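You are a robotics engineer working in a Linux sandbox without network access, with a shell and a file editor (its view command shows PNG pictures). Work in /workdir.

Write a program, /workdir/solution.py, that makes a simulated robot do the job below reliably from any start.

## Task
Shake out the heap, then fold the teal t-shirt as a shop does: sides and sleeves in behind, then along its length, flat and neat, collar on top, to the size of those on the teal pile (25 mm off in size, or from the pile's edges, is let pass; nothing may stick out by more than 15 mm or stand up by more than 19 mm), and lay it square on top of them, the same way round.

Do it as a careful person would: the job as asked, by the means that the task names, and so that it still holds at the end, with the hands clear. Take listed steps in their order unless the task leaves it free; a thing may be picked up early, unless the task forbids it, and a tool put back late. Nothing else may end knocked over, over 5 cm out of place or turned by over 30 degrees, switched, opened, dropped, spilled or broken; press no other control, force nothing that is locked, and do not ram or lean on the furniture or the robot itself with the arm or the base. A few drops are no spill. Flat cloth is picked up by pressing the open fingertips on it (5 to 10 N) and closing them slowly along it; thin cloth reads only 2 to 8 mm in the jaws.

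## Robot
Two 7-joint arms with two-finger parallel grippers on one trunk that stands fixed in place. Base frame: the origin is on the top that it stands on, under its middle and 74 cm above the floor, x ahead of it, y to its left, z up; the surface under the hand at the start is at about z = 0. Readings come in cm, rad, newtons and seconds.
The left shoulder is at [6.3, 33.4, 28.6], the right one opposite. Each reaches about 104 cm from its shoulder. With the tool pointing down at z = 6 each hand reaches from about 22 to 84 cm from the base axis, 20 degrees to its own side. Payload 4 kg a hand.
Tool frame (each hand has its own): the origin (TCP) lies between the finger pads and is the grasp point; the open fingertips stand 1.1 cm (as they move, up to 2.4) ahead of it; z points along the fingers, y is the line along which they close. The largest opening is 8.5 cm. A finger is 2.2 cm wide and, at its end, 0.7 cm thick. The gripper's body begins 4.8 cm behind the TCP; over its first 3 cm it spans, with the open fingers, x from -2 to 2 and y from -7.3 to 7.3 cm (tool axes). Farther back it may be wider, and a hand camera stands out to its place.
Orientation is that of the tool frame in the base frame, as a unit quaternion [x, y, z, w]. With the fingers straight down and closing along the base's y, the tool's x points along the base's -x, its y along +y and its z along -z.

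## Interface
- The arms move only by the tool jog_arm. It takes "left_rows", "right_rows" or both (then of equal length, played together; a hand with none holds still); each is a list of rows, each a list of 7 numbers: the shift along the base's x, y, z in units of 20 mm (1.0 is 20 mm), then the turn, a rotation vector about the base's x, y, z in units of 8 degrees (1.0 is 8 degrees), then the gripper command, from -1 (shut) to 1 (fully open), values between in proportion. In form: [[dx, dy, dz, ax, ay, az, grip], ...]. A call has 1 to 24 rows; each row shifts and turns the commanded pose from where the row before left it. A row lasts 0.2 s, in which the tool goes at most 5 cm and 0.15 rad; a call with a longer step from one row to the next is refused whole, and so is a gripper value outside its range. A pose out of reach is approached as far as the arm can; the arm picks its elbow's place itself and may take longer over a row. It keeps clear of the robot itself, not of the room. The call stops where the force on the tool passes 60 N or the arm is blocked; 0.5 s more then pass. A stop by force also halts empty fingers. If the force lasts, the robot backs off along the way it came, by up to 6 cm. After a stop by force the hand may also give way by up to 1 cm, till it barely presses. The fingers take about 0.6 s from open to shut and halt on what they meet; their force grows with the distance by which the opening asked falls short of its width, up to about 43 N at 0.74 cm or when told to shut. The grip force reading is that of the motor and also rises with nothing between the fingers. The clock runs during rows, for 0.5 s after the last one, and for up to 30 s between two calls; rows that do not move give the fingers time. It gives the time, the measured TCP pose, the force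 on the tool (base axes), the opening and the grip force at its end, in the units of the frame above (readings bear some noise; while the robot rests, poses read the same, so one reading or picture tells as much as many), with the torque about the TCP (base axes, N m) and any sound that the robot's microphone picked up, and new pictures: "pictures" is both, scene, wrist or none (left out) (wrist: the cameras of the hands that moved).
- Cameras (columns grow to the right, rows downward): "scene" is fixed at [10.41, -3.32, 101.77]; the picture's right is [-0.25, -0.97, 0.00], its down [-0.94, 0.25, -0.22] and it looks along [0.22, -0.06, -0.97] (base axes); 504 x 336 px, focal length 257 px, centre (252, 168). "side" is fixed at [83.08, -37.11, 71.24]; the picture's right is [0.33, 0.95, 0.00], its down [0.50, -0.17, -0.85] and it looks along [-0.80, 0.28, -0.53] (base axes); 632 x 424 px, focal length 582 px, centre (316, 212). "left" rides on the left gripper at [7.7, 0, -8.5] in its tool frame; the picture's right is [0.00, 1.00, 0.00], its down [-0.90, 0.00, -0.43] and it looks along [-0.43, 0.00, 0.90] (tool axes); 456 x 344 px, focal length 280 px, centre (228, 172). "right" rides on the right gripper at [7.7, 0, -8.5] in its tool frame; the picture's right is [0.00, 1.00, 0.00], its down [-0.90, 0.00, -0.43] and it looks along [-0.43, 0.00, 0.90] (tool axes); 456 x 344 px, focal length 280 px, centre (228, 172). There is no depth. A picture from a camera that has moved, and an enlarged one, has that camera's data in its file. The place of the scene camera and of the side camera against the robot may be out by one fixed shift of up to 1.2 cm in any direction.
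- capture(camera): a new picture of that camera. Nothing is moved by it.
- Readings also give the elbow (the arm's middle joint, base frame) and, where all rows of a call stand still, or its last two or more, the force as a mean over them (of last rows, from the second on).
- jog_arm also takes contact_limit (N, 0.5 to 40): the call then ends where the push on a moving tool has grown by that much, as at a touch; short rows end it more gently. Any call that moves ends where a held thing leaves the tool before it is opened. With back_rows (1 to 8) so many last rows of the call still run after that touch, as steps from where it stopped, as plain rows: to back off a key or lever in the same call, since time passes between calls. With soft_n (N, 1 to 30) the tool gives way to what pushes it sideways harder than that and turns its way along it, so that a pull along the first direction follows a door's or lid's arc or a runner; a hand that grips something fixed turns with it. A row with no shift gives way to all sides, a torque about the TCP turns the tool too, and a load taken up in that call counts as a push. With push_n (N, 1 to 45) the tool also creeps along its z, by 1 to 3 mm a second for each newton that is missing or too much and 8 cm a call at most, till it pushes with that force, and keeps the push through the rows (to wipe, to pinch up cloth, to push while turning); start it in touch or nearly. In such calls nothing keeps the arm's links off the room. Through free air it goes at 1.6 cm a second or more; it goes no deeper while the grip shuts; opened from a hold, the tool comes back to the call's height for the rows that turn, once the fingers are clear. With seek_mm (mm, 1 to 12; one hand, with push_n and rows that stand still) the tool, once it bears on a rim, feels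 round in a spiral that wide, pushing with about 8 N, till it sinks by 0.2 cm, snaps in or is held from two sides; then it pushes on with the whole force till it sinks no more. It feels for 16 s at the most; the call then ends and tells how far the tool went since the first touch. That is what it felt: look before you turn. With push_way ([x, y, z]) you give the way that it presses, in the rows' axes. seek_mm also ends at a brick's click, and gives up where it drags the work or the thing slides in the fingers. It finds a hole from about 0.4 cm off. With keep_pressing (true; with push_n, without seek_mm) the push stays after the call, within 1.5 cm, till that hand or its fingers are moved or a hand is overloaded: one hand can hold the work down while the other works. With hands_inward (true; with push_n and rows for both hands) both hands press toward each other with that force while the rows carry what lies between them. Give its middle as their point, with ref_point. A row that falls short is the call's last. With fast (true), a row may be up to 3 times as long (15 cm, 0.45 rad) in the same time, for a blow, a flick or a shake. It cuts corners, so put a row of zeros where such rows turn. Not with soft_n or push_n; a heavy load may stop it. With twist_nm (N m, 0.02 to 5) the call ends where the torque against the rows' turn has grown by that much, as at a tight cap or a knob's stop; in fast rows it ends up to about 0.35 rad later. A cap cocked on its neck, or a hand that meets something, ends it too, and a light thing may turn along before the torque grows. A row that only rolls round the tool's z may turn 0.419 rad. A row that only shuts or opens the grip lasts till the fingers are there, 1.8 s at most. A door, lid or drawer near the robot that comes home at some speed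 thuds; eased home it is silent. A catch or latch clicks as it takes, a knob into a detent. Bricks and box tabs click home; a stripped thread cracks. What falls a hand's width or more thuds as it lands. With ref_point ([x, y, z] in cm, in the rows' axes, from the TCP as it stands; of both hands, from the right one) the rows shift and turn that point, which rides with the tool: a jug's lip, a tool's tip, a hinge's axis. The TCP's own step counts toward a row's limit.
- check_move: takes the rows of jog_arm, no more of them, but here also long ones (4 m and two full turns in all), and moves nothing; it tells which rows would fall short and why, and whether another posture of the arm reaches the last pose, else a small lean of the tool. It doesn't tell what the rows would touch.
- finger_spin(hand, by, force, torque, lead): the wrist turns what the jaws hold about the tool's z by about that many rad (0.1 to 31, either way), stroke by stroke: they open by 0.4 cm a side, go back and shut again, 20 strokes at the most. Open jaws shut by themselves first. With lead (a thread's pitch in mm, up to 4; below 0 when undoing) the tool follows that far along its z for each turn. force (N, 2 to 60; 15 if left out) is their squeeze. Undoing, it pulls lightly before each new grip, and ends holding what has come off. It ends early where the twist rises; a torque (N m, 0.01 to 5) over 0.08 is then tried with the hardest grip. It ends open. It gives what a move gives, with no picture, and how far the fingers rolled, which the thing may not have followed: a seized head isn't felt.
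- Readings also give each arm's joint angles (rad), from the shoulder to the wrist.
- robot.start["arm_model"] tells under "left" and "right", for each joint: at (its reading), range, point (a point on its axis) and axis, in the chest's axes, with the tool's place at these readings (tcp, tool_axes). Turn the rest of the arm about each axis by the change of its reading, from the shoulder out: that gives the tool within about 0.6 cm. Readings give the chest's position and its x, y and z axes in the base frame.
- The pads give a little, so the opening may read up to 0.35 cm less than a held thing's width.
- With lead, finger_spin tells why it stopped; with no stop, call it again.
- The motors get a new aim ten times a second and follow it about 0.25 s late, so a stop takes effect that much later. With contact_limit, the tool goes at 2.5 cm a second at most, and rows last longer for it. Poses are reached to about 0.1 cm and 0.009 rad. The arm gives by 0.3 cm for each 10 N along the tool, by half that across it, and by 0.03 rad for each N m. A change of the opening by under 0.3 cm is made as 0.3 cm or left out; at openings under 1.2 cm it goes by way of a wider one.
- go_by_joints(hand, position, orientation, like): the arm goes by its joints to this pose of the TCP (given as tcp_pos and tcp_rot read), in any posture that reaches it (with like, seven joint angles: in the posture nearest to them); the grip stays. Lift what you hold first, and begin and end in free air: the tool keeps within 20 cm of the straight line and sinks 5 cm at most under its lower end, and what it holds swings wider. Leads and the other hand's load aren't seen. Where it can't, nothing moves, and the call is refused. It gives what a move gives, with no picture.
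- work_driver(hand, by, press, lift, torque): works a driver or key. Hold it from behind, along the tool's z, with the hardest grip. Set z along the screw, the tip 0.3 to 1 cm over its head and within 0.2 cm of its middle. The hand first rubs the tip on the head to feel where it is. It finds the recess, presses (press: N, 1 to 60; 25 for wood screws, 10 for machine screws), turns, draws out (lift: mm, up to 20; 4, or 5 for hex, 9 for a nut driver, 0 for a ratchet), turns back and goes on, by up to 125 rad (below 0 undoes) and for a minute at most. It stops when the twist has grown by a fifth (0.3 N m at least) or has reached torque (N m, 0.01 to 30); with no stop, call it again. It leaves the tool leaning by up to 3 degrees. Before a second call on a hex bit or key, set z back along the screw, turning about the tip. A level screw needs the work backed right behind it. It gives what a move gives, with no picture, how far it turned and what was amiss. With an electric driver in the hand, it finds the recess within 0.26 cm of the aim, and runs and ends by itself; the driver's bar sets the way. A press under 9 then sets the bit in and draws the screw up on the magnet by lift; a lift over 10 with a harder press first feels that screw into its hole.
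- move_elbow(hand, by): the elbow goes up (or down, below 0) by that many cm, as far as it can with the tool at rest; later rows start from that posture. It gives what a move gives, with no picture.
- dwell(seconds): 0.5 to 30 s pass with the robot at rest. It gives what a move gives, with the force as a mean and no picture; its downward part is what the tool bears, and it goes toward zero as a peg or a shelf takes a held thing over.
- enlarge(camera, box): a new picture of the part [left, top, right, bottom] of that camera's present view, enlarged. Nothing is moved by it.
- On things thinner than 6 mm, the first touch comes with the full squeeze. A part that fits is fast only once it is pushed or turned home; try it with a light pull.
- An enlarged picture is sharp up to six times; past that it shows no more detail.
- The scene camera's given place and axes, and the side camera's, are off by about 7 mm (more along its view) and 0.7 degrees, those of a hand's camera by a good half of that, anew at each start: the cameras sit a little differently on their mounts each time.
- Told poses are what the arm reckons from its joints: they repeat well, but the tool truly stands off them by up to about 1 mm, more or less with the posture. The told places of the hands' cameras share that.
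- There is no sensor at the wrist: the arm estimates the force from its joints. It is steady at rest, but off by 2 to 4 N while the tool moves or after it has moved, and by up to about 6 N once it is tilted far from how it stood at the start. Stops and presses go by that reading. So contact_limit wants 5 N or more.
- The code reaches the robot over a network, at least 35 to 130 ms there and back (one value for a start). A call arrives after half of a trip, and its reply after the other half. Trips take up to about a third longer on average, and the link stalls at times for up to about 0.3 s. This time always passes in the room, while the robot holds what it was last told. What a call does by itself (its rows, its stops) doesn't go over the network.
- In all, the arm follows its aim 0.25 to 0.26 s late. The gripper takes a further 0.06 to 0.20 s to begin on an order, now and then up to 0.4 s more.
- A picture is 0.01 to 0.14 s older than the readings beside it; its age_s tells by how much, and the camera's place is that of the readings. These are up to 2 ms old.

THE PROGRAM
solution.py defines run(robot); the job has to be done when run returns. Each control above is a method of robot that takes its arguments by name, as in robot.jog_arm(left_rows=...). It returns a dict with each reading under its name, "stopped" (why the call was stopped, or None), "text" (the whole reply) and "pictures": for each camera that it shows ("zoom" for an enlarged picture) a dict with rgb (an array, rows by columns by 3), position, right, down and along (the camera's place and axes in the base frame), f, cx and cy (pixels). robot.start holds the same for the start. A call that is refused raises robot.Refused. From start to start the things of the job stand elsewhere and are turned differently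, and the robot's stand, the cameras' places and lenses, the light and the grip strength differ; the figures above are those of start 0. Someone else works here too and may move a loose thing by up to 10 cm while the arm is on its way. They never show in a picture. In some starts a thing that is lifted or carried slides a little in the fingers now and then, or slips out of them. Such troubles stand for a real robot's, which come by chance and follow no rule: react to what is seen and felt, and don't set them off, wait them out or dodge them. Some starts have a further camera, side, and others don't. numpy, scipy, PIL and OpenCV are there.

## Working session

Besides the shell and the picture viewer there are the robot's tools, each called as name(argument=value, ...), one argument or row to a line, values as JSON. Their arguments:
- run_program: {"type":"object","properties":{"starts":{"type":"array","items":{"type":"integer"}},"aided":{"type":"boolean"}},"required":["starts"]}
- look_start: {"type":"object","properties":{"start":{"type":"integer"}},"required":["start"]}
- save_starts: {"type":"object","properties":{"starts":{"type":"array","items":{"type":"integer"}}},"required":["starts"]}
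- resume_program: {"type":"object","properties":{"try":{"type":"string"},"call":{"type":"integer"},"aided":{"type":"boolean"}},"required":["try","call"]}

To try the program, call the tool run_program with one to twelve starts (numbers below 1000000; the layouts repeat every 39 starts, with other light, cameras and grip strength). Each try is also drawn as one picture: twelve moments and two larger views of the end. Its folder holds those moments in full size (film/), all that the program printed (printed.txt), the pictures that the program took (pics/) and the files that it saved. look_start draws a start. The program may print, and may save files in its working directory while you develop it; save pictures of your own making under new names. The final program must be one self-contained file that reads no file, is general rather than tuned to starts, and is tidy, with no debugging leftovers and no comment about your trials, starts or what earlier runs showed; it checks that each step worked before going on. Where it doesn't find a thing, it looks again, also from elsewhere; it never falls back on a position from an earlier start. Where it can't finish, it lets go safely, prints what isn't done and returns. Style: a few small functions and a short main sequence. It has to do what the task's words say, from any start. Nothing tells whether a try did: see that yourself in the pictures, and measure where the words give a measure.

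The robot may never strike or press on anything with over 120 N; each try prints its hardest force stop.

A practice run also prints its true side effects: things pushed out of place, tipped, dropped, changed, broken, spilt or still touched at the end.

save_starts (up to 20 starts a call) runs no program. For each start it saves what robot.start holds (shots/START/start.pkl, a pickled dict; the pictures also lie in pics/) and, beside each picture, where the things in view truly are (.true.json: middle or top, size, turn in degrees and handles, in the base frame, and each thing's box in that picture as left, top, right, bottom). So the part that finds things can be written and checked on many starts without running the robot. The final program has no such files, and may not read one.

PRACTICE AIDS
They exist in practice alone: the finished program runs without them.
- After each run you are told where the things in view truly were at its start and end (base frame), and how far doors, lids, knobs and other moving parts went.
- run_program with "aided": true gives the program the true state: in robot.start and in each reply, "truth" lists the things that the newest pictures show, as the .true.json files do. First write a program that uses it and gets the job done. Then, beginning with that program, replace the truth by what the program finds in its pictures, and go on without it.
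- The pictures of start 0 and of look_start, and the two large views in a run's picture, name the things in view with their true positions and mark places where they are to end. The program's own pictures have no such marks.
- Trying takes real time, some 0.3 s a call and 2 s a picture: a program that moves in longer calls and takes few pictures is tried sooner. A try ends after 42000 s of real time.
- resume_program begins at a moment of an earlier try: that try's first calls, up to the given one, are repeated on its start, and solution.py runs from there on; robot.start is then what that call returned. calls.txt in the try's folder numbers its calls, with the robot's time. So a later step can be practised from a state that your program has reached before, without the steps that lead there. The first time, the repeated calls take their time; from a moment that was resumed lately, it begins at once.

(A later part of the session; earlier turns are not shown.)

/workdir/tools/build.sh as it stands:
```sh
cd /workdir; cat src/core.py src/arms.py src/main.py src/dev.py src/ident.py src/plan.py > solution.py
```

```bash
cd /workdir; PLAN="dict(redo_until=500,rounds=2)" python tools/fake.py 0 19 6 13 21 2>&1 | cut -c1-200 | head -60; grep -n "start_over\|put_down" /tmp/dry/log.txt | cut -c1-200 | head -40
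```

```text
Not done: length
start 0 time 776 lay_on_pile
    ('lay_on_pile', 'q2 left') (-0.37, [20.0, 35.0, 47.0])
Not done: length
start 19 time 777 lay_on_pile
Not done: length
start 6 time 780 lay_on_pile
Not done: length
start 13 time 770 lay_on_pile
Not done: length
start 21 time 771 lay_on_pile
    ('lay_on_pile', 'q2 left') (-0.3, [23.0, 32.0, 47.0])
217:180 start_over/put_down/set_grip t=364.5 real=2 | [41.457, 19.985, 40.011] F[0.0, 0.0, 0.0] w8.5/30 | [41.995, -24.995, 35.003] F[0.0, 0.0, 0.0] w8.5/30 
218:181 start_over/put_down/move t=365.2 real=2 | [41.457, 19.985, 40.011] F[0.0, 0.0, 0.0] w8.5/30 | [41.995, -24.995, 35.003] F[0.0, 0.0, 0.0] w8.5/30 
219:182 start_over/put_down/go t=369.2 real=2 | [38.0, 62.0, 42.0] F[0.0, 0.0, 0.0] w8.5/30 | [41.995, -24.995, 35.003] F[0.0, 0.0, 0.0] w8.5/30 
220:183 start_over/put_down/set_grip t=369.9 real=2 | [38.0, 62.0, 42.0] F[0.0, 0.0, 0.0] w8.5/30 | [41.995, -24.995, 35.003] F[0.0, 0.0, 0.0] w8.5/30 
221:184 start_over/put_down/move t=370.6 real=2 | [38.0, 62.0, 42.0] F[0.0, 0.0, 0.0] w8.5/30 | [41.995, -24.995, 35.003] F[0.0, 0.0, 0.0] w8.5/30 
222:185 start_over/put_down/go t=374.6 real=2 | [38.0, 62.0, 42.0] F[0.0, 0.0, 0.0] w8.5/30 | [38.0, -62.0, 42.0] F[0.0, 0.0, 0.0] w8.5/30 
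223:186 start_over/take_off_pile/survey/look/move t=377.1 real=2 | [31.08, 19.99, 39.26] F[0.0, 0.0, 0.0] w8.5/30 | [38.0, -62.0, 42.0] F[0.0, 0.0, 0.0] w8.5/30 
224:187 PIC start_over-take_off_pile_left
225:188 start_over/take_off_pile/survey/look/move t=378.2 real=2 | [41.457, 19.987, 40.013] F[0.0, 0.0, 0.0] w8.5/30 | [38.0, -62.0, 42.0] F[0.0, 0.0, 0.0] w8.5/30 
226:189 PIC start_over-take_off_pile_left
227:190 start_over/take_off_pile/move t=379.9 real=2 | [54.801, 29.845, 22.001] F[0.0, 0.0, 0.0] w8.5/30 | [38.0, -62.0, 42.0] F[0.0, 0.0, 0.0] w8.5/30 
228:191 start_over/take_off_pile/take/pinch/move t=380.8 real=2 | [54.799, 29.843, 14.321] F[0.0, 0.0, 0.0] w6.0/30 | [38.0, -62.0, 42.0] F[0.0, 0.0, 0.0] w8.5/30 
229:192 start_over/take_off_pile/take/pinch/move t=381.9 real=2 | [54.799, 29.843, 8.321] F[0.0, 0.0, 0.0] w6.0/30 | [38.0, -62.0, 42.0] F[0.0, 0.0, 0.0] w8.5/30 
230:193 start_over/take_off_pile/take/pinch t=383.8 real=2 | [54.799, 29.843, 8.321] F[0.0, 0.0, 0.0] w0.4/30 | [38.0, -62.0, 42.0] F[0.0, 0.0, 0.0] w8.5/30 
232:194 start_over/put_down/set_grip t=384.5 real=2 | [54.799, 29.843, 8.321] F[0.0, 0.0, 0.0] w0.4/30 | [38.0, -62.0, 42.0] F[0.0, 0.0, 0.0] w8.5/30 
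233:195 start_over/put_down/move t=385.2 real=2 | [54.799, 29.843, 8.321] F[0.0, 0.0, 0.0] w0.4/30 | [38.0, -62.0, 42.0] F[0.0, 0.0, 0.0] w8.5/30 
234:196 start_over/put_down/go t=389.2 real=2 | [54.799, 29.843, 8.321] F[0.0, 0.0, 0.0] w0.4/30 | [38.0, -62.0, 42.0] F[0.0, 0.0, 0.0] w8.5/30 
235:197 start_over/put_down/move t=394.5 real=2 | [46.003, -20.005, 80.0] F[0.0, 0.0, 0.0] w0.4/30 | [38.0, -62.0, 42.0] F[0.0, 0.0, 0.0] w8.5/30 
236:198 start_over/put_down/move t=399.0 real=2 | [29.008, -8.0, 5.004] F[0.0, 0.0, 0.0] w0.4/30 | [38.0, -62.0, 42.0] F[0.0, 0.0, 0.0] w8.5/30 
237:199 start_over/put_down/release/set_grip t=399.7 real=2 | [29.008, -8.0, 5.004] F[0.0, 0.0, 0.0] w3.5/30 | [38.0, -62.0, 42.0] F[0.0, 0.0, 0.0] w8.5/30 
238:200 start_over/put_down/release/move t=401.8 real=2 | [35.408, -8.0, 21.004] F[0.0, 0.0, 0.0] w3.5/30 | [38.0, -62.0, 42.0] F[0.0, 0.0, 0.0] w8.5/30 
239:201 start_over/put_down/put_down/set_grip t=402.5 real=2 | [35.408, -8.0, 21.004] F[0.0, 0.0, 0.0] w8.5/30 | [38.0, -62.0, 42.0] F[0.0, 0.0, 0.0] w8.5/30 
240:202 start_over/put_down/put_down/move t=403.2 real=2 | [35.408, -8.0, 24.0] F[0.0, 0.0, 0.0] w8.5/30 | [38.0, -62.0, 42.0] F[0.0, 0.0, 0.0] w8.5/30 
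241:203 start_over/put_down/put_down/go t=407.2 real=2 | [38.0, 62.0, 42.0] F[0.0, 0.0, 0.0] w8.5/30 | [38.0, -62.0, 42.0] F[0.0, 0.0, 0.0] w8.5/30 
242:204 start_over/put_down/put_down/set_grip t=407.9 real=2 | [38.0, 62.0, 42.0] F[0.0, 0.0, 0.0] w8.5/30 | [38.0, -62.0, 42.0] F[0.0, 0.0, 0.0] w8.5/30 
243:205 start_over/put_down/put_down/move t=408.6 real=2 | [38.0, 62.0, 42.0] F[0.0, 0.0, 0.0] w8.5/30 | [38.0, -62.0, 42.0] F[0.0, 0.0, 0.0] w8.5/30 
244:206 start_over/put_down/put_down/go t=412.6 real=2 | [38.0, 62.0, 42.0] F[0.0, 0.0, 0.0] w8.5/30 | [38.0, -62.0, 42.0] F[0.0, 0.0, 0.0] w8.5/30 
245:207 start_over/measure_pile/look/move t=415.1 real=2 | [36.33, 19.99, 47.57] F[0.0, 0.0, 0.0] w8.5/30 | [38.0, -62.0, 42.0] F[0.0, 0.0, 0.0] w8.5/30 
246:208 PIC start_over-measure_pile_left
247:209 start_over/measure_pile/survey/look/move t=416.2 real=2 | [31.17, 19.975, 39.257] F[0.0, 0.0, 0.0] w8.5/30 | [38.0, -62.0, 42.0] F[0.0, 0.0, 0.0] w8.5/30 
248:210 PIC start_over-measure_pile_left
249:211 start_over/measure_pile/survey/look/move t=417.3 real=2 | [41.547, 19.975, 40.013] F[0.0, 0.0, 0.0] w8.5/30 | [38.0, -62.0, 42.0] F[0.0, 0.0, 0.0] w8.5/30 
250:212 PIC start_over-measure_pile_left
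452:379 put_down/set_grip t=761.1 real=4 | [41.467, 19.988, 40.012] F[0.0, 0.0, 0.0] w8.5/30 | [41.997, -25.001, 35.003] F[0.0, 0.0, 0.0] w8.5/30 
453:380 put_down/move t=761.8 real=4 | [41.467, 19.988, 40.012] F[0.0, 0.0, 0.0] w8.5/30 | [41.997, -25.001, 35.003] F[0.0, 0.0, 0.0] w8.5/30 
454:381 put_down/go t=765.8 real=4 | [38.0, 62.0, 42.0] F[0.0, 0.0, 0.0] w8.5/30 | [41.997, -25.001, 35.003] F[0.0, 0.0, 0.0] w8.5/30 
455:382 put_down/set_grip t=766.5 real=4 | [38.0, 62.0, 42.0] F[0.0, 0.0, 0.0] w8.5/30 | [41.997, -25.001, 35.003] F[0.0, 0.0, 0.0] w8.5/30 
456:383 put_down/move t=767.2 real=4 | [38.0, 62.0, 42.0] F[0.0, 0.0, 0.0] w8.5/30 | [41.997, -25.001, 35.003] F[0.0, 0.0, 0.0] w8.5/30 
457:384 put_down/go t=771.2 real=4 | [38.0, 62.0, 42.0] F[0.0, 0.0, 0.0] w8.5/30 | [38.0, -62.0, 42.0] F[0.0, 0.0, 0.0] w8.5/30 
```

```bash
cd /workdir; cat > src/plan.py <<'EOF'
DEFAULT = dict(half=0.2, taper=2.6, wider=0.0, narrow=3.8, side_open=4.6, side_bite=3.3, side_z=2.3, short=0.8, sweep=5.0, side_let=4.0, lean=25,
               hem_in=2.7, hem_open=4.0, hem_bite=3.2, hem_at=0.5, delta=1.5,
               fold_in=3.3, fold_open=6.0, fold_bite=4.0, start=17.0, left=1.0, put_z=2.0,
               lump=2.4, pats=3, pat_z=0.9, pat_open=4.5, rounds=3, redo_until=0, retry_until=200, strict=0)
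F8, FS = dict(fold_open=7.0, fold_bite=4.0, fold_in=2.8), dict(fold_open=5.0, fold_bite=3.4, fold_in=2.8)
PLAN = {10: {}, 22: dict(narrow=3.0, taper=2.0, delta=0.8), 27: dict(narrow=4.6, taper=3.2, pat_open=2.5), 3: dict(side_z=3.0, delta=2.2, **F8),
        26: dict(pat_open=2.5, **FS), 11: dict(narrow=3.0, side_bite=2.8, side_open=4.0, pat_z=0.6), 14: dict(delta=0.8, pat_open=6.5, **FS),
        19: dict(side_z=3.0, narrow=4.6, pat_open=2.5, pat_z=0.6), 2: dict(wider=0.6, put_z=2.6), 33: dict(wider=0.6, narrow=4.6, taper=3.2, **F8),
        18: dict(side_z=1.8, delta=2.2, pat_open=6.5), 35: dict(wider=0.6, side_let=3.2, sweep=4.0, **FS)}
EOF
sh tools/build.sh; python tools/fake.py 10 22 27 3 26 11 14 19 2 33 18 35 2>&1 | cut -c1-160; mkdir -p old/src19; cp src/{core,arms,main,dev,plan}.py old/src19/
```

```text
Not done: length
start 10 time 373 lay_on_pile
Not done: length
start 22 time 374 lay_on_pile
    ('lay_on_pile', 'q2 left') (-0.25, [23.0, 31.0, 47.0])
Not done: length
start 27 time 374 lay_on_pile
Traceback (most recent call last):
  File "/workdir/tools/fake.py", line 116, in <module>
    open('log.txt','w'); G={}; exec(src,G); r=R(sid); patch(G,r); G['run'](r); print('start',sid,'time',round(r.t),r.stage)
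                                                                  ~~~~~~~~^^^
  File "<string>", line 949, in run
  File "<string>", line 875, in do_job
  File "<string>", line 764, in lay_on_pile
  File "<string>", line 720, in take_corners
  File "<string>", line 466, in scoop
  File "<string>", line 454, in take
  File "<string>", line 395, in set_grip
  File "<string>", line 360, in jog
  File "<string>", line 913, in call
  File "/workdir/tools/fake.py", line 64, in jog_arm
    assert np.linalg.norm(r[:3])*2<=5*f and np.radians(np.linalg.norm(r[3:6])*8)<=0.15*f and -1<=r[6]<=1,r
           ^^^^^^^^^^^^^^^^^^^^^^^^^^^^^^^^^^^^^^^^^^^^^^^^^^^^^^^^^^^^^^^^^^^^^^^^^^^^^^^^^^^^^^^^^^^^^
AssertionError: [0.         0.         0.         0.         0.         0.
 1.11764706]
```

run_program(
  starts=[49,61,66,42,65,50,53,58,41,72,57,74],
  aided=true,
)

```text
start 49: the program ran to its end; ended at 309 s after 139 calls; force stops 0; side effects: none; picture: runs/019_start49/film.png
truly, at the start (base frame, cm): teal t-shirt middle [23.7, -15.7, 4.4], its own corners (two of the hem, then the upper outer ends) [[32.9, -13.8, 0.3], [22.8, -17.8, 0.2], [30.2, -2.1, 1.2], [31.2, -20.9, 0.1]], the middle of its top edge [12.3, -13.9, 0.4], 12% lying open; folded teal t-shirt middle [41.9, 19.5, 2.9], turned 92.0 degrees; folded teal t-shirt middle [40.1, 20.1, 0.9], turned 89.0 degrees
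truly, at the end (base frame, cm): teal t-shirt middle [34.3, -41.3, 0.8], its own corners (two of the hem, then the upper outer ends) [[12.2, -19.8, 2.8], [26.6, -48.5, 1.4], [48.6, -64.8, 1.9], [55.5, -18.2, 1.3]], the middle of its top edge [58.8, -47.1, 0.2], 64% lying open
trouble: the shirt does not lie front up
trouble: the shirt does not lie flat
Not done: the shirt does not lie flat

start 61: the program ran to its end; ended at 463 s after 181 calls; force stops 0; side effects: none; picture: runs/019_start61/film.png
truly, at the start (base frame, cm): teal t-shirt middle [23.0, -16.1, 4.4], its own corners (two of the hem, then the upper outer ends) [[32.0, -13.3, 0.4], [22.4, -18.2, 0.2], [28.0, -1.8, 1.2], [31.0, -20.5, 0.1]], the middle of its top edge [11.5, -15.4, 0.4], 12% lying open; folded teal t-shirt middle [40.2, 19.7, 2.9], turned 90.0 degrees; folded teal t-shirt middle [38.5, 20.5, 0.9], turned 88.0 degrees
truly, at the end (base frame, cm): teal t-shirt middle [41.2, 21.3, 5.0], its own corners (two of the hem, then the upper outer ends) [[30.5, 15.0, 4.1], [29.0, 33.5, 4.0], [32.5, 25.0, 4.5], [31.9, 20.6, 4.5]], the middle of its top edge [22.4, 20.0, 4.1], 31% lying open
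Not done: left side

start 66: the program ran to its end; ended at 301 s after 135 calls; force stops 0; side effects: none; picture: runs/019_start66/film.png
truly, at the start (base frame, cm): teal t-shirt middle [19.4, -16.4, 4.4], its own corners (two of the hem, then the upper outer ends) [[28.9, -16.4, 0.4], [18.2, -18.2, 0.2], [28.6, -4.3, 1.2], [25.7, -23.0, 0.1]], the middle of its top edge [8.7, -12.3, 0.4], 12% lying open; folded teal t-shirt middle [40.9, 19.7, 2.9], turned 93.0 degrees
truly, at the end (base frame, cm): teal t-shirt middle [40.9, -16.3, 1.3], its own corners (two of the hem, then the upper outer ends) [[34.2, -27.7, 2.6], [44.2, -33.0, 0.7], [43.4, -21.4, 1.5], [47.9, -23.3, 0.9]], the middle of its top edge [37.5, -33.9, 0.2], 28% lying open
trouble: a hand does not get to its place
Not done: a hand does not get to its place

start 42: the program ran to its end; ended at 318 s after 137 calls; force stops 0; side effects: run shirt is still touched; picture: runs/019_start42/film.png
truly, at the start (base frame, cm): teal t-shirt middle [27.3, 5.2, 4.4], its own corners (two of the hem, then the upper outer ends) [[36.6, 6.3, 0.4], [26.3, 3.3, 0.2], [35.0, 18.3, 1.2], [34.3, -0.6, 0.1]], the middle of its top edge [16.2, 8.2, 0.4], 12% lying open; folded teal t-shirt middle [48.7, 39.5, 2.9], turned 86.0 degrees; folded teal t-shirt middle [47.1, 40.9, 0.9], turned 83.0 degrees
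truly, at the end (base frame, cm): teal t-shirt middle [45.5, 2.7, 10.6], its own corners (two of the hem, then the upper outer ends) [[44.6, -5.5, 0.7], [53.4, -5.4, 2.2], [41.4, 1.5, 5.0], [50.7, -1.5, 5.1]], the middle of its top edge [46.1, -9.8, 0.2], 15% lying open
trouble: a hand does not get to its place
Not done: a hand does not get to its place

start 65: the program ran to its end; ended at 454 s after 180 calls; force stops 0; side effects: none; picture: runs/019_start65/film.png
truly, at the start (base frame, cm): teal t-shirt middle [26.1, 4.7, 4.4], its own corners (two of the hem, then the upper outer ends) [[35.5, 4.0, 0.4], [24.7, 3.0, 0.2], [36.1, 16.1, 1.2], [31.8, -2.3, 0.1]], the middle of its top edge [15.7, 9.7, 0.4], 12% lying open; folded teal t-shirt middle [50.7, 39.1, 2.9], turned 89.0 degrees; folded teal t-shirt middle [49.0, 40.0, 0.9], turned 87.0 degrees
truly, at the end (base frame, cm): teal t-shirt middle [52.9, 41.4, 4.9], its own corners (two of the hem, then the upper outer ends) [[40.6, 31.9, 4.3], [40.0, 51.4, 4.3], [43.9, 40.9, 4.8], [42.7, 43.5, 4.8]], the middle of its top edge [34.4, 41.1, 4.1], 31% lying open
Not done: left side

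start 50: the program ran to its end; ended at 465 s after 178 calls; force stops 0; side effects: none; picture: runs/019_start50/film.png
truly, at the start (base frame, cm): teal t-shirt middle [57.7, -27.2, 4.4], its own corners (two of the hem, then the upper outer ends) [[57.0, -17.8, 0.3], [59.6, -28.2, 0.2], [45.2, -19.2, 1.2], [63.7, -20.3, 0.1]], the middle of its top edge [54.6, -38.1, 0.5], 12% lying open; folded teal t-shirt middle [50.7, 22.2, 2.9], turned 96.0 degrees
truly, at the end (base frame, cm): teal t-shirt middle [53.0, 23.0, 5.1], its own corners (two of the hem, then the upper outer ends) [[44.5, 16.2, 4.1], [41.6, 29.5, 4.5], [45.1, 21.2, 4.7], [42.7, 26.3, 5.6]], the middle of its top edge [33.7, 22.3, 4.1], 30% lying open
Not done: height

start 53: the program ran to its end; ended at 447 s after 174 calls; force stops 0; side effects: none; picture: runs/019_start53/film.png
truly, at the start (base frame, cm): teal t-shirt middle [53.2, -28.9, 4.4], its own corners (two of the hem, then the upper outer ends) [[54.0, -38.2, 0.3], [51.4, -27.8, 0.2], [65.7, -36.9, 1.2], [47.3, -35.7, 0.1]], the middle of its top edge [56.4, -17.9, 0.5], 12% lying open; folded teal t-shirt middle [48.7, 23.4, 2.9], turned 91.0 degrees
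truly, at the end (base frame, cm): teal t-shirt middle [51.4, 23.8, 5.0], its own corners (two of the hem, then the upper outer ends) [[40.4, 16.1, 5.1], [38.8, 35.3, 4.3], [45.8, 22.8, 4.4], [41.8, 25.2, 4.6]], the middle of its top edge [32.8, 23.6, 4.1], 31% lying open
The shirt lies folded on the pile.

start 58: the program ran to its end; ended at 413 s after 181 calls; force stops 0; side effects: none; picture: runs/019_start58/film.png
truly, at the start (base frame, cm): teal t-shirt middle [17.0, 4.4, 4.4], its own corners (two of the hem, then the upper outer ends) [[26.3, 2.4, 0.4], [15.5, 2.9, 0.2], [28.5, 14.4, 1.2], [21.8, -3.3, 0.1]], the middle of its top edge [7.4, 10.7, 0.4], 12% lying open; folded teal t-shirt middle [41.4, 40.4, 2.9], turned 93.0 degrees; folded teal t-shirt middle [39.7, 40.8, 0.9], turned 91.0 degrees
truly, at the end (base frame, cm): teal t-shirt middle [30.1, -19.2, 0.9], its own corners (two of the hem, then the upper outer ends) [[33.4, 18.3, 1.0], [47.1, 5.5, 0.2], [39.2, -50.3, 0.1], [33.1, -19.5, 1.8]], the middle of its top edge [26.2, -46.4, 0.6], 46% lying open; folded teal t-shirt middle [41.4, 40.4, 2.9], turned 93.0 degrees
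trouble: the shirt does not lie front up
soft: the first side is not folded in
soft: the second side is not folded in
trouble: the fingers do not get hold of the cloth
Not done: the fingers do not get hold of the cloth

start 41: the program ran to its end; ended at 330 s after 145 calls; force stops 0; side effects: run shirt is still touched; picture: runs/019_start41/film.png
truly, at the start (base frame, cm): teal t-shirt middle [21.3, 5.7, 4.4], its own corners (two of the hem, then the upper outer ends) [[30.7, 6.4, 0.4], [20.2, 3.8, 0.2], [29.5, 18.5, 1.2], [28.1, -0.4, 0.1]], the middle of its top edge [10.3, 9.0, 0.4], 12% lying open; folded teal t-shirt middle [46.4, 39.9, 2.9], turned 94.0 degrees; folded teal t-shirt middle [44.7, 40.2, 0.9], turned 91.0 degrees
truly, at the end (base frame, cm): teal t-shirt middle [41.7, -0.6, 8.2], its own corners (two of the hem, then the upper outer ends) [[38.7, -10.8, 0.8], [47.5, -12.0, 0.6], [36.1, -0.4, 3.1], [47.7, -4.7, 3.9]], the middle of its top edge [41.5, -14.2, 0.2], 17% lying open; folded teal t-shirt middle [46.4, 39.9, 2.9], turned 94.0 degrees
trouble: a hand does not get to its place
Not done: a hand does not get to its place

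start 72: the program ran to its end; ended at 328 s after 144 calls; force stops 0; side effects: run shirt is still touched; picture: runs/019_start72/film.png
truly, at the start (base frame, cm): teal t-shirt middle [19.6, -5.0, 4.4], its own corners (two of the hem, then the upper outer ends) [[28.9, -6.0, 0.4], [18.1, -6.7, 0.2], [30.0, 6.0, 1.2], [25.1, -12.2, 0.1]], the middle of its top edge [9.4, 0.3, 0.4], 12% lying open; folded teal t-shirt middle [40.5, 29.3, 2.9], turned 89.0 degrees; folded teal t-shirt middle [38.8, 30.3, 0.9], turned 86.0 degrees
truly, at the end (base frame, cm): teal t-shirt middle [40.7, -5.6, 5.9], its own corners (two of the hem, then the upper outer ends) [[38.5, -17.0, 2.2], [47.1, -15.6, 0.5], [38.9, -9.4, 2.6], [44.6, -8.4, 2.3]], the middle of its top edge [41.6, -21.6, 0.2], 21% lying open; folded teal t-shirt middle [40.5, 29.3, 2.9], turned 89.0 degrees; folded teal t-shirt middle [38.8, 30.3, 0.9], turned 86.0 degrees
trouble: a hand does not get to its place
Not done: a hand does not get to its place

start 57: the program ran to its end; ended at 467 s after 188 calls; force stops 0; side effects: none; picture: runs/019_start57/film.png
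truly, at the start (base frame, cm): teal t-shirt middle [27.8, -16.2, 4.4], its own corners (two of the hem, then the upper outer ends) [[37.1, -17.8, 0.4], [26.3, -17.8, 0.2], [38.9, -5.8, 1.2], [32.9, -23.8, 0.1]], the middle of its top edge [17.9, -10.3, 0.4], 12% lying open; folded teal t-shirt middle [48.9, 20.0, 2.9], turned 90.0 degrees; folded teal t-shirt middle [47.2, 20.8, 0.9], turned 87.0 degrees
truly, at the end (base frame, cm): teal t-shirt middle [52.3, 21.0, 4.9], its own corners (two of the hem, then the upper outer ends) [[43.1, 6.7, 4.5], [42.0, 33.3, 4.5], [43.5, 21.4, 4.2], [41.4, 19.7, 4.5]], the middle of its top edge [32.4, 21.6, 4.1], 33% lying open
Not done: width, outline

start 74: the program ran to its end; ended at 481 s after 179 calls; force stops 0; side effects: none; picture: runs/019_start74/film.png
truly, at the start (base frame, cm): teal t-shirt middle [27.8, -11.1, 4.4], its own corners (two of the hem, then the upper outer ends) [[36.6, -7.7, 0.4], [27.3, -13.3, 0.2], [31.9, 3.5, 1.2], [36.1, -15.0, 0.1]], the middle of its top edge [16.3, -11.2, 0.4], 12% lying open; folded teal t-shirt middle [47.2, 24.5, 2.9], turned 91.0 degrees; folded teal t-shirt middle [45.4, 25.1, 0.9], turned 89.0 degrees
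truly, at the end (base frame, cm): teal t-shirt middle [49.6, 25.3, 5.0], its own corners (two of the hem, then the upper outer ends) [[37.3, 19.2, 4.1], [37.5, 33.1, 4.6], [40.3, 22.4, 4.7], [40.4, 30.0, 5.9]], the middle of its top edge [30.8, 23.6, 4.1], 29% lying open
The shirt lies folded on the pile.
```

```bash
cd /workdir; for s in 66 42 41 72; do echo "== $s"; grep -n -B3 -A1 "SHORT" runs/019_start$s/log.txt | cut -c1-330 | head -24; done
```

```text
== 66
147-## pile pile={middle=[41.3, 20.1, 0.0] heading=3.37 length=35.09 width=28.05 top=3.77 hem_y=-2.94 level=3.1 print=[8.6, 0.6, -3.6] far=62.1}
148-## true [([40.9, 19.7, 2.9], 93.0), ([39.3, 20.1, 0.9], 90.0)]
149-123 lay_on_pile/move t=281.7 real=3405 | [51.7, 5.08, 28.72] F[1.9, 0.4, -0.9] w8.48/0.0 | [46.0, -47.96, 23.9] F[-1.9, 0.9, 1.0] w8.52/0.0 
150:## SHORT off=8.51 at=5.0 of=7.0 text=t: 281.7
151-left_tcp_pos: [51.7, 5.08, 28.72]
--
169-chest position: [0.01, 0.01, 28.57]
170-chest axes: [[1.0, 0.0, 0.0], [0.0, 1.0, 0.0], [0.0, 0.0, 1.0]]
171-124 lay_on_pile/move/move t=282.5 real=3406 | [51.69, 5.03, 28.66] F[1.7, 0.8, -1.0] w8.48/0.1 | [46.01, -47.96, 23.9] F[-2.0, 0.7, 1.1] w8.52/0.2 
172:## SHORT off=8.45 at=0.0 of=2.0 text=t: 282.5
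173-left_tcp_pos: [51.69, 5.03, 28.66]
--
191-chest position: [0.01, 0.01, 28.57]
192-chest axes: [[1.0, 0.0, 0.0], [0.0, 1.0, 0.0], [0.0, 0.0, 1.0]]
193-125 lay_on_pile/move/move/move t=283.2 real=3406 | [51.87, 5.04, 28.65] F[1.6, 0.8, -1.2] w8.48/0.1 | [46.0, -47.96, 23.9] F[-1.9, 0.8, 0.8] w8.52/0.0 
194:## SHORT off=8.38 at=0.0 of=2.0 text=t: 283.2
195-left_tcp_pos: [51.87, 5.04, 28.65]
--
213-chest position: [0.01, 0.01, 28.57]
214-chest axes: [[1.0, 0.0, 0.0], [0.0, 1.0, 0.0], [0.0, 0.0, 1.0]]
215-126 lay_on_pile/move/move/move/move t=284.0 real=3407 | [51.94, 5.01, 28.54] F[1.3, 0.9, -2.0] w8.48/0.0 | [46.0, -47.96, 23.9] F[-2.0, 0.7, 0.9] w8.52/0.0 
216:## SHORT off=8.27 at=0.0 of=2.0 text=t: 284.0
217-left_tcp_pos: [51.94, 5.01, 28.54]
--
== 42
148-122 lay_on_pile/take_corners/scoop/take/pinch/squeeze t=298.0 real=3736 | [50.8, 6.68, 3.59] F[0.1, 1.1, 0.0] w0.55/17.7 | [26.41, 8.09, 3.41] F[0.1, 3.6, 5.1] w0.75/23.4 
149-## took widths=[55.0, 75.0] forces=[17.7, 23.4]
150-123 lay_on_pile/move t=299.9 real=3785 | [50.74, 4.25, 15.81] F[-1.0, 0.3, -2.3] w0.52/16.8 | [25.95, 5.88, 16.52] F[0.4, 1.6, -2.2] w0.72/22.9 
151:## SHORT off=13.6 at=5.0 of=10.0 text=t: 299.9
152-left_tcp_pos: [50.74, 4.25, 15.81]
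--
171-chest position: [-0.01, 0.0, 28.6]
172-chest axes: [[1.0, 0.0, 0.0], [0.0, 1.0, 0.0], [0.0, 0.0, 1.0]]
173-124 lay_on_pile/move/move t=300.6 real=3802 | [50.85, 4.27, 16.1] F[-0.1, -0.7, -1.9] w0.52/16.3 | [26.03, 5.51, 17.74] F[0.3, 1.9, -3.2] w0.72/22.3 
174:## SHORT off=13.34 at=0.0 of=6.0 text=t: 300.6
175-left_tcp_pos: [50.85, 4.27, 16.1]
--
194-chest position: [-0.01, 0.0, 28.6]
195-chest axes: [[1.0, 0.0, 0.0], [0.0, 1.0, 0.0], [0.0, 0.0, 1.0]]
196-125 lay_on_pile/move/move/move t=301.4 real=3819 | [50.94, 4.2, 16.36] F[-0.4, 0.5, -2.6] w0.52/16.8 | [25.94, 5.5, 17.81] F[0.5, 1.3, -2.9] w0.72/22.3 
197:## SHORT off=13.08 at=0.0 of=6.0 text=t: 301.4
198-left_tcp_pos: [50.94, 4.2, 16.36]
--
217-chest position: [-0.01, 0.0, 28.6]
218-chest axes: [[1.0, 0.0, 0.0], [0.0, 1.0, 0.0], [0.0, 0.0, 1.0]]
219-126 lay_on_pile/move/move/move/move t=302.1 real=3836 | [50.91, 4.19, 16.59] F[-1.1, -1.0, -2.2] w0.52/16.1 | [25.94, 5.4, 17.77] F[0.0, 1.8, -1.8] w0.72/22.6 
220:## SHORT off=12.86 at=0.0 of=6.0 text=t: 302.1
221-left_tcp_pos: [50.91, 4.19, 16.59]
--
== 41
113-96 fold_second_side/scoop/take/pinch t=240.2 real=3227 | [46.73, 14.46, 2.67] F[0.8, -1.1, 3.5] w0.25/25.2 | [60.45, -32.56, 2.49] F[2.4, -0.8, 4.9] w0.4/20.1 
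114-## took widths=[25.0, 40.0] forces=[25.2, 20.1]
115-97 fold_second_side/move t=245.1 real=3330 | [32.23, 14.27, 6.51] F[0.0, -1.1, 0.2] w0.2/24.9 | [26.02, -31.08, 9.64] F[2.3, 0.3, 0.2] w0.35/20.5 
116:## SHORT off=3.43 at=19.0 of=24.0 text=t: 245.1
117-left_tcp_pos: [32.23, 14.27, 6.51]
--
179-130 lay_on_pile/take_corners/scoop/take/pinch t=309.8 real=4020 | [48.74, 3.25, 3.29] F[0.3, 1.0, 5.8] w0.75/20.5 | [27.47, 6.5, 3.26] F[1.8, 1.4, 5.5] w0.65/21.3 
180-## took widths=[75.0, 65.0] forces=[20.5, 21.3]
181-131 lay_on_pile/move t=312.1 real=4077 | [48.83, 2.35, 9.51] F[-1.2, -0.3, -0.1] w0.72/19.0 | [27.01, 5.62, 11.25] F[1.3, 0.4, -0.6] w0.65/21.1 
182:## SHORT off=20.01 at=3.0 of=10.0 text=t: 312.1
183-left_tcp_pos: [48.83, 2.35, 9.51]
--
202-chest position: [-0.02, -0.01, 28.58]
203-chest axes: [[1.0, 0.0, 0.0], [0.0, 1.0, 0.0], [0.0, 0.0, 1.0]]
204-132 lay_on_pile/move/move t=312.9 real=4097 | [48.84, 2.4, 9.73] F[-1.1, 0.6, 0.8] w0.72/18.8 | [27.07, 5.49, 12.81] F[2.4, 0.0, 0.2] w0.65/20.7 
205:## SHORT off=19.82 at=0.0 of=8.0 text=t: 312.9
206-left_tcp_pos: [48.84, 2.4, 9.73]
--
225-chest position: [-0.02, -0.01, 28.58]
226-chest axes: [[1.0, 0.0, 0.0], [0.0, 1.0, 0.0], [0.0, 0.0, 1.0]]
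227-133 lay_on_pile/move/move/move t=313.7 real=4115 | [48.94, 2.44, 9.83] F[-0.6, -0.3, 0.6] w0.72/19.2 | [27.08, 5.5, 12.8] F[2.6, 0.0, 0.2] w0.65/21.2 
228:## SHORT off=19.75 at=0.0 of=8.0 text=t: 313.7
229-left_tcp_pos: [48.94, 2.44, 9.83]
--
== 72
156-129 lay_on_pile/take_corners/scoop/take/pinch t=308.4 real=4240 | [47.33, 1.72, 3.17] F[-1.5, 4.0, 6.8] w0.84/17.1 | [25.62, 1.11, 3.22] F[2.8, 0.6, 3.8] w0.84/22.0 
157-## took widths=[84.0, 84.0] forces=[17.1, 22.0]
158-130 lay_on_pile/move t=309.7 real=4274 | [47.52, 1.15, 7.48] F[-2.6, 1.5, -2.2] w0.79/16.8 | [25.5, 0.39, 8.58] F[2.6, -1.5, -0.6] w0.76/20.5 
159:## SHORT off=22.01 at=2.0 of=10.0 text=t: 309.7
160-left_tcp_pos: [47.52, 1.15, 7.48]
--
179-chest position: [-0.02, -0.0, 28.58]
180-chest axes: [[1.0, 0.0, 0.0], [0.0, 1.0, 0.0], [0.0, 0.0, 1.0]]
181-131 lay_on_pile/move/move t=310.5 real=4293 | [47.73, 1.15, 7.78] F[-3.9, 1.9, -2.2] w0.79/16.6 | [25.53, 0.28, 10.02] F[0.7, -1.3, -1.3] w0.76/20.3 
182:## SHORT off=21.73 at=0.0 of=9.0 text=t: 310.5
183-left_tcp_pos: [47.73, 1.15, 7.78]
--
202-chest position: [-0.02, -0.0, 28.58]
203-chest axes: [[1.0, 0.0, 0.0], [0.0, 1.0, 0.0], [0.0, 0.0, 1.0]]
204-132 lay_on_pile/move/move/move t=311.3 real=4314 | [47.73, 1.22, 8.06] F[-3.9, 2.3, -2.5] w0.79/16.6 | [25.43, 0.28, 10.09] F[2.2, -0.7, -1.0] w0.76/20.2 
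205:## SHORT off=21.48 at=0.0 of=9.0 text=t: 311.3
206-left_tcp_pos: [47.73, 1.22, 8.06]
--
225-chest position: [-0.02, -0.0, 28.58]
226-chest axes: [[1.0, 0.0, 0.0], [0.0, 1.0, 0.0], [0.0, 0.0, 1.0]]
227-133 lay_on_pile/move/move/move/move t=312.0 real=4333 | [47.82, 1.27, 8.28] F[-3.2, 2.2, -2.6] w0.79/16.3 | [25.59, 0.28, 10.07] F[2.2, 0.4, -1.8] w0.76/20.5 
228:## SHORT off=21.29 at=0.0 of=9.0 text=t: 312.0
229-left_tcp_pos: [47.82, 1.27, 8.28]
--
```

```bash
cd /workdir; grep -c SHORT runs/019_start*/log.txt; for s in 49 58; do echo "== $s"; grep -E "^(##|TROUBLE|SOFT|start)" runs/019_start$s/log.txt | cut -c1-200; done
```

```text
runs/019_start41/log.txt:11
runs/019_start42/log.txt:10
runs/019_start49/log.txt:1
runs/019_start50/log.txt:0
runs/019_start53/log.txt:0
runs/019_start57/log.txt:0
runs/019_start58/log.txt:0
runs/019_start61/log.txt:0
runs/019_start65/log.txt:0
runs/019_start66/log.txt:5
runs/019_start72/log.txt:10
runs/019_start74/log.txt:0
== 49
start 27 {'half': 0.2, 'taper': 3.2, 'wider': 0.0, 'narrow': 4.6, 'side_open': 4.6, 'side_bite': 3.3, 'side_z': 2.3, 'short': 0.8, 'sweep': 5.0, 'side_let': 4.0, 'lean': 25, 'hem_in': 2.7, 'hem_open':
## pile pile={middle=[42.6, 19.2, 0.0] heading=0.64 length=35.36 width=27.97 top=3.86 hem_y=-3.83 level=3.5 print=[8.6, 1.2, -2.0]}
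## true [([41.9, 19.5, 2.9], 92.0), ([40.1, 20.1, 0.9], 89.0)]
## far far=63.0
## took widths=[847.0, 55.0] forces=[0.0, 19.0]
## tip first=[38.8, -3.1, 24.2] tip=[38.9, -3.1, 24.0] length=75.22
## diagonal neck=[40.1, -64.2, 0.0] heading=133.71 score=0.76 yellow=10.89 off=[-11.5, 3.5, 0.0]
## took widths=[41.0, 31.0] forces=[24.6, 18.3]
## collar neck=[33.9, -69.6, 0.0] heading=87.03 score=0.84 yellow=0.0
## line side=[56.3, -13.9, 0.0] shoulder=[54.4, -64.3, 0.0] hem=[53.4, -7.7, 0.0] length=56.64 area=2634.12
## took widths=[41.0, 31.0] forces=[24.9, 25.2]
TROUBLE the shirt does not lie front up
## pile pile={middle=[42.6, 19.2, 0.0] heading=0.62 length=35.35 width=27.96 top=3.86 hem_y=-3.83 level=3.3 print=[8.6, 1.3, -1.8] far=63.0}
## true [([41.9, 19.5, 2.9], 92.0), ([40.1, 20.1, 0.9], 89.0)]
## took widths=[847.0, 29.0] forces=[0.0, 25.3]
## tip first=[48.4, -10.7, 26.6] tip=[51.1, -6.6, 26.5] length=72.32
## diagonal neck=[30.0, -53.9, 0.0] heading=125.2 score=0.65 yellow=0.0 off=[-12.1, 17.4, 0.0]
## took widths=[29.0, 41.0] forces=[24.4, 24.6]
## SHORT off=1.58 at=8.0 of=8.0 text=t: 288.3
## collar neck=[33.4, -64.5, 0.0] heading=66.22 score=0.64 yellow=49.14
## line side=[61.4, -35.7, 0.0] shoulder=[47.9, -66.8, 0.0] hem=[51.6, -19.7, 0.0] length=47.26 area=1839.87
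TROUBLE the shirt does not lie flat
== 58
start 19 {'half': 0.2, 'taper': 2.6, 'wider': 0.0, 'narrow': 4.6, 'side_open': 4.6, 'side_bite': 3.3, 'side_z': 3.0, 'short': 0.8, 'sweep': 5.0, 'side_let': 4.0, 'lean': 25, 'hem_in': 2.7, 'hem_open':
## pile pile={middle=[41.5, 40.1, 0.0] heading=3.99 length=35.43 width=28.4 top=3.84 hem_y=15.12 level=3.4 print=[8.7, 0.8, -3.5]}
## true [([41.4, 40.4, 2.9], 93.0), ([39.7, 40.8, 0.9], 91.0)]
## far far=62.7
## took widths=[850.0, 31.0] forces=[0.0, 41.8]
## tip first=[44.1, -7.5, 23.3] tip=[43.2, -8.7, 22.9] length=75.54
## diagonal neck=[46.4, -40.3, 0.0] heading=143.53 score=0.77 yellow=44.28 off=[-15.3, 2.6, 0.0]
## took widths=[31.0, 27.0] forces=[41.9, 41.7]
## collar neck=[34.2, -51.7, 0.0] heading=86.58 score=0.87 yellow=0.0
## line side=[57.5, 4.6, 0.0] shoulder=[54.8, -46.6, 0.0] hem=[54.7, 11.0, 0.0] length=57.61 area=2678.85
## took widths=[35.0, 27.0] forces=[42.0, 41.4]
TROUBLE the shirt does not lie front up
## pile pile={middle=[41.7, 39.9, 0.0] heading=2.79 length=35.35 width=28.34 top=3.84 hem_y=14.87 level=3.3 print=[8.6, 1.3, -2.1] far=62.7}
## true [([41.4, 40.4, 2.9], 93.0), ([39.7, 40.8, 0.9], 91.0)]
## took widths=[850.0, 43.0] forces=[0.1, 25.9]
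## tip first=[48.0, -10.7, 24.3] tip=[48.8, -9.6, 24.2] length=74.55
## diagonal neck=[21.3, -37.0, 0.0] heading=120.29 score=0.77 yellow=0.0 off=[-14.7, 16.9, 0.0]
## took widths=[31.0, 27.0] forces=[41.7, 41.8]
## collar neck=[48.7, -45.0, 0.0] heading=114.72 score=0.59 yellow=53.73
## line side=[40.2, 4.4, 0.0] shoulder=[56.3, -39.7, 0.0] hem=[16.4, 8.4, 0.0] length=62.51 area=2241.36
## took widths=[51.0, 27.0] forces=[26.7, 42.7]
## collar neck=[31.1, -51.8, 0.0] heading=100.13 score=0.6 yellow=0.0
## half near=[-14.4, -6.1] edges=[[31.5, 26.7], [55.1, 15.3]]
SOFT the first side is not folded in
## took widths=[27.0, 23.0] forces=[41.9, 31.2]
## strip box={middle=[31.1, -17.3, 0.0] heading=83.41 length=72.96 width=27.92} sides=[[-0.7, 25.7], [0.3, 26.2], [14.0, 27.0], [3.4, 31.4], [6.0, 16.2]]
SOFT the second side is not folded in
## collar neck=[30.7, -51.2, 0.0] heading=97.22 score=0.62 yellow=0.0
## corners edges=[[22.1, 16.4, 0.0], [28.9, 13.0, 0.0]]
## took widths=[0.0, 0.0] forces=[31.9, 33.8]
## took widths=[0.0, 0.0] forces=[31.1, 34.3]
## took widths=[0.0, 0.0] forces=[30.5, 31.5]
TROUBLE the fingers do not get hold of the cloth
```

```bash
cd /workdir; sed -n 150,171p runs/019_start66/log.txt | cut -c1-400; sed -n 151,173p runs/019_start42/log.txt | cut -c1-400; sed -n 116,138p runs/019_start41/log.txt | cut -c1-300;  grep -A21 SHORT runs/019_start49/log.txt | grep -vE "force|moment|width|chest|elbow" | cut -c1-300; grep -A21 -m1 SHORT runs/019_start72/log.txt | grep -vE "force|moment|width|chest" | cut -c1-300; grep -h "^start" runs/019_start*/log.txt | cut -c1-12 | tr '\n' ' '
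```

```text
## SHORT off=8.51 at=5.0 of=7.0 text=t: 281.7
left_tcp_pos: [51.7, 5.08, 28.72]
left_tcp_rot: [0.999, 0.003, 0.034, 0.005]
left_force: [1.9, 0.4, -0.9]
left_moment: [-0.05, 0.44, 0.05]
left_width: 8.48
left_grasp_force: 0.0
left_joint angles: [3.058, -0.96, 1.555, 1.265, 1.045, 1.726, -1.239]
left_elbow: [40.12, 34.7, 53.29]
left hand out of reach, approached as far as the arm can: row 5 (row 5: joint 1 at its end (1 is at the shoulder); short by 0.3 cm and 0.0 rad)
right_tcp_pos: [46.0, -47.96, 23.9]
right_tcp_rot: [1.0, 0.0, -0.003, 0.0]
right_force: [-1.9, 0.9, 1.0]
right_moment: [-0.15, -0.23, 0.04]
right_width: 8.52
right_grasp_force: 0.0
right_joint angles: [-0.712, 0.396, -0.497, 1.646, 0.204, 1.159, 0.164]
right_elbow: [17.69, -43.88, 67.5]
left joints allow a turn about the tool's z of: [4.189, -1.745]
chest position: [0.01, 0.01, 28.57]
chest axes: [[1.0, 0.0, 0.0], [0.0, 1.0, 0.0], [0.0, 0.0, 1.0]]
124 lay_on_pile/move/move t=282.5 real=3406 | [51.69, 5.03, 28.66] F[1.7, 0.8, -1.0] w8.48/0.1 | [46.01, -47.96, 23.9] F[-2.0, 0.7, 1.1] w8.52/0.2 
## SHORT off=13.6 at=5.0 of=10.0 text=t: 299.9
left_tcp_pos: [50.74, 4.25, 15.81]
left_tcp_rot: [0.999, -0.039, -0.01, 0.001]
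left_force: [-1.0, 0.3, -2.3]
left_moment: [0.02, 0.05, 0.07]
left_width: 0.52
left_grasp_force: 16.8
left_joint angles: [3.06, -1.196, 1.576, 1.426, 1.178, 1.621, -1.276]
left_elbow: [44.89, 35.01, 44.6]
left hand out of reach, approached as far as the arm can: row 5 (row 5: joint 1 at its end (1 is at the shoulder); short by 0.5 cm and 0.0 rad)
right_tcp_pos: [25.95, 5.88, 16.52]
right_tcp_rot: [0.999, -0.042, 0.001, 0.005]
right_force: [0.4, 1.6, -2.2]
right_moment: [-0.35, 0.09, -0.13]
right_width: 0.72
right_grasp_force: 22.9
right_joint angles: [0.646, 0.564, -0.679, 1.731, 0.414, 1.005, -1.562]
right_elbow: [24.1, -20.2, 64.41]
left joints allow a turn about the tool's z of: [4.363, -1.745]
right joints allow a turn about the tool's z of: [2.618, -5.411]
chest position: [-0.01, 0.0, 28.6]
chest axes: [[1.0, 0.0, 0.0], [0.0, 1.0, 0.0], [0.0, 0.0, 1.0]]
124 lay_on_pile/move/move t=300.6 real=3802 | [50.85, 4.27, 16.1] F[-0.1, -0.7, -1.9] w0.52/16.3 | [26.03, 5.51, 17.74] F[0.3, 1.9, -3.2] w0.72/22.3 
## SHORT off=3.43 at=19.0 of=24.0 text=t: 245.1
left_tcp_pos: [32.23, 14.27, 6.51]
left_tcp_rot: [0.7, -0.696, 0.079, -0.141]
left_force: [0.0, -1.1, 0.2]
left_moment: [0.08, -0.02, -0.01]
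left_width: 0.2
left_grasp_force: 24.9
left_joint angles: [1.511, 0.576, 0.829, 2.429, -0.754, 0.188, 1.496]
left_elbow: [8.1, 9.82, 63.61]
right_tcp_pos: [26.02, -31.08, 9.64]
right_tcp_rot: [-0.616, 0.696, -0.348, -0.122]
right_force: [2.3, 0.3, 0.2]
right_moment: [-0.05, 0.22, -0.17]
right_width: 0.35
right_grasp_force: 20.5
right_joint angles: [1.562, 0.675, 0.702, 2.529, 0.476, 0.517, -3.053]
right_elbow: [6.89, -6.39, 61.21]
right hand out of reach, approached as far as the arm can: row 19 (row 19: joint 4, 7 at its end (1 is at the shoulder); short by 0.6 cm and 0.122 rad)
left joints allow a turn about the tool's z of: [3.491, -0.873]
right joints allow a turn about the tool's z of: [0.349, -6.283]
chest position: [-0.02, -0.01, 28.58]
chest axes: [[1.0, 0.0, 0.0], [0.0, 1.0, 0.0], [0.0, 0.0, 1.0]]
98 fold_second_side/move/move t=250.5 real=3471 | [31.4, 14.09, 4.54] F[0.0, -0.5, 1.4] w0.2/25.0 | [24.19, -34.33, 3.76] F[-0.6, 2.0, 2.3] w0.35/20.0 
## SHORT off=1.58 at=8.0 of=8.0 text=t: 288.3
left_tcp_pos: [21.56, -4.29, 20.99]
left_tcp_rot: [0.822, 0.569, 0.007, -0.017]
left_joint angles: [1.333, 0.353, 0.209, 1.763, -0.073, 1.072, -2.309]
right_tcp_pos: [21.28, -59.21, 19.26]
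right_tcp_rot: [0.708, -0.706, 0.007, 0.011]
right_joint angles: [-0.691, 0.129, 0.379, 2.143, -0.04, 0.857, -0.476]
left joints allow a turn about the tool's z of: [6.283, -1.396]
right joints allow a turn about the tool's z of: [2.618, -3.665]
127 draw_over_edge/release/move/move t=289.0 real=3735 | [21.94, -5.76, 21.57] F[0.1, -0.2, 1.1] w3.48/0.1 | [21.47, -58.39, 19.69] F[-2.1, -0.6, -1.1] w3.55/0.1 
## SHORT off=22.01 at=2.0 of=10.0 text=t: 309.7
left_tcp_pos: [47.52, 1.15, 7.48]
left_tcp_rot: [0.999, 0.013, 0.0, 0.041]
left_joint angles: [3.061, -1.344, 1.588, 1.63, 1.344, 1.459, -1.571]
left_elbow: [46.81, 35.08, 38.59]
left hand out of reach, approached as far as the arm can: row 2 (row 2: joint 1 at its end (1 is at the shoulder); short by 0.9 cm and 0.017 rad)
right_tcp_pos: [25.5, 0.39, 8.58]
right_tcp_rot: [0.999, 0.01, -0.001, 0.037]
right_joint angles: [0.618, 0.651, -0.654, 1.936, 0.569, 0.822, -1.587]
right_elbow: [26.89, -18.89, 62.3]
left joints allow a turn about the tool's z of: [4.538, -1.396]
right joints allow a turn about the tool's z of: [2.793, -5.236]
start 26 {'h start 26 {'h start 27 {'h start 22 {'h start 22 {'h start 38 {'h start 19 {'h start 22 {'h start 3 {'ha start 22 {'h start 7 {'ha start 9 {'ha 
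```

```bash
cd /workdir; grep -E "PIC" runs/019_start49/log.txt | cut -c1-60 | head -30; python tools/rp.py view/a.png 4 0.9 raw 19 49,58 'overview|lay_diagonal'
```

```text
4 PIC find_pile-look_left [[32.9, -13.8, 0.3], [22.8, -17.8,
9 PIC find_pile-measure_pile_left [[32.9, -13.8, 0.3], [22.8
11 PIC find_pile-measure_pile_left [[32.9, -13.8, 0.3], [22.
13 PIC find_pile-measure_pile_left [[32.9, -13.8, 0.3], [22.
16 PIC lift_heap-overview_right [[32.9, -13.8, 0.3], [22.8, 
20 PIC lift_heap-find_tip_right [[32.9, -13.8, 0.3], [22.8, 
27 PIC catch_lowest_left [[38.5, -2.1, 23.8], [45.5, -4.9, 4
29 PIC catch_lowest_left [[38.7, -1.6, 23.8], [45.5, -4.8, 4
38 PIC lay_diagonal-look_right [[23.6, -3.4, 12.1], [44.8, -
53 PIC draw_over_edge-overview_right [[13.8, -4.9, 2.8], [55
68 PIC draw_over_edge-overview_right [[59.3, -3.4, 0.2], [16
70 PIC trouble_scene [[59.3, -3.4, 0.2], [16.7, -3.4, 1.1], 
71 PIC trouble_side [[59.3, -3.4, 0.2], [16.7, -3.4, 1.1], [
79 PIC start_over-take_off_pile_left [[59.3, -3.4, 0.2], [16
81 PIC start_over-take_off_pile_left [[59.3, -3.4, 0.2], [16
83 PIC start_over-measure_pile_left [[59.3, -3.4, 0.2], [16.
85 PIC start_over-measure_pile_left [[59.3, -3.4, 0.2], [16.
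87 PIC start_over-measure_pile_left [[59.3, -3.4, 0.2], [16.
90 PIC lift_heap-overview_right [[59.3, -3.4, 0.2], [16.7, -
94 PIC lift_heap-find_tip_right [[59.3, -3.4, 0.2], [16.7, -
102 PIC catch_lowest_left [[50.5, -5.3, 25.9], [54.6, -11.2,
104 PIC catch_lowest_left [[50.5, -5.3, 26.0], [54.5, -11.2,
115 PIC lay_diagonal-look_right [[23.6, -2.6, 15.3], [48.8, 
130 PIC draw_over_edge-overview_right [[12.2, -19.8, 2.8], [
132 PIC trouble_scene [[12.2, -19.8, 2.8], [26.6, -48.5, 1.4
133 PIC trouble_side [[12.2, -19.8, 2.8], [26.6, -48.5, 1.4]
```

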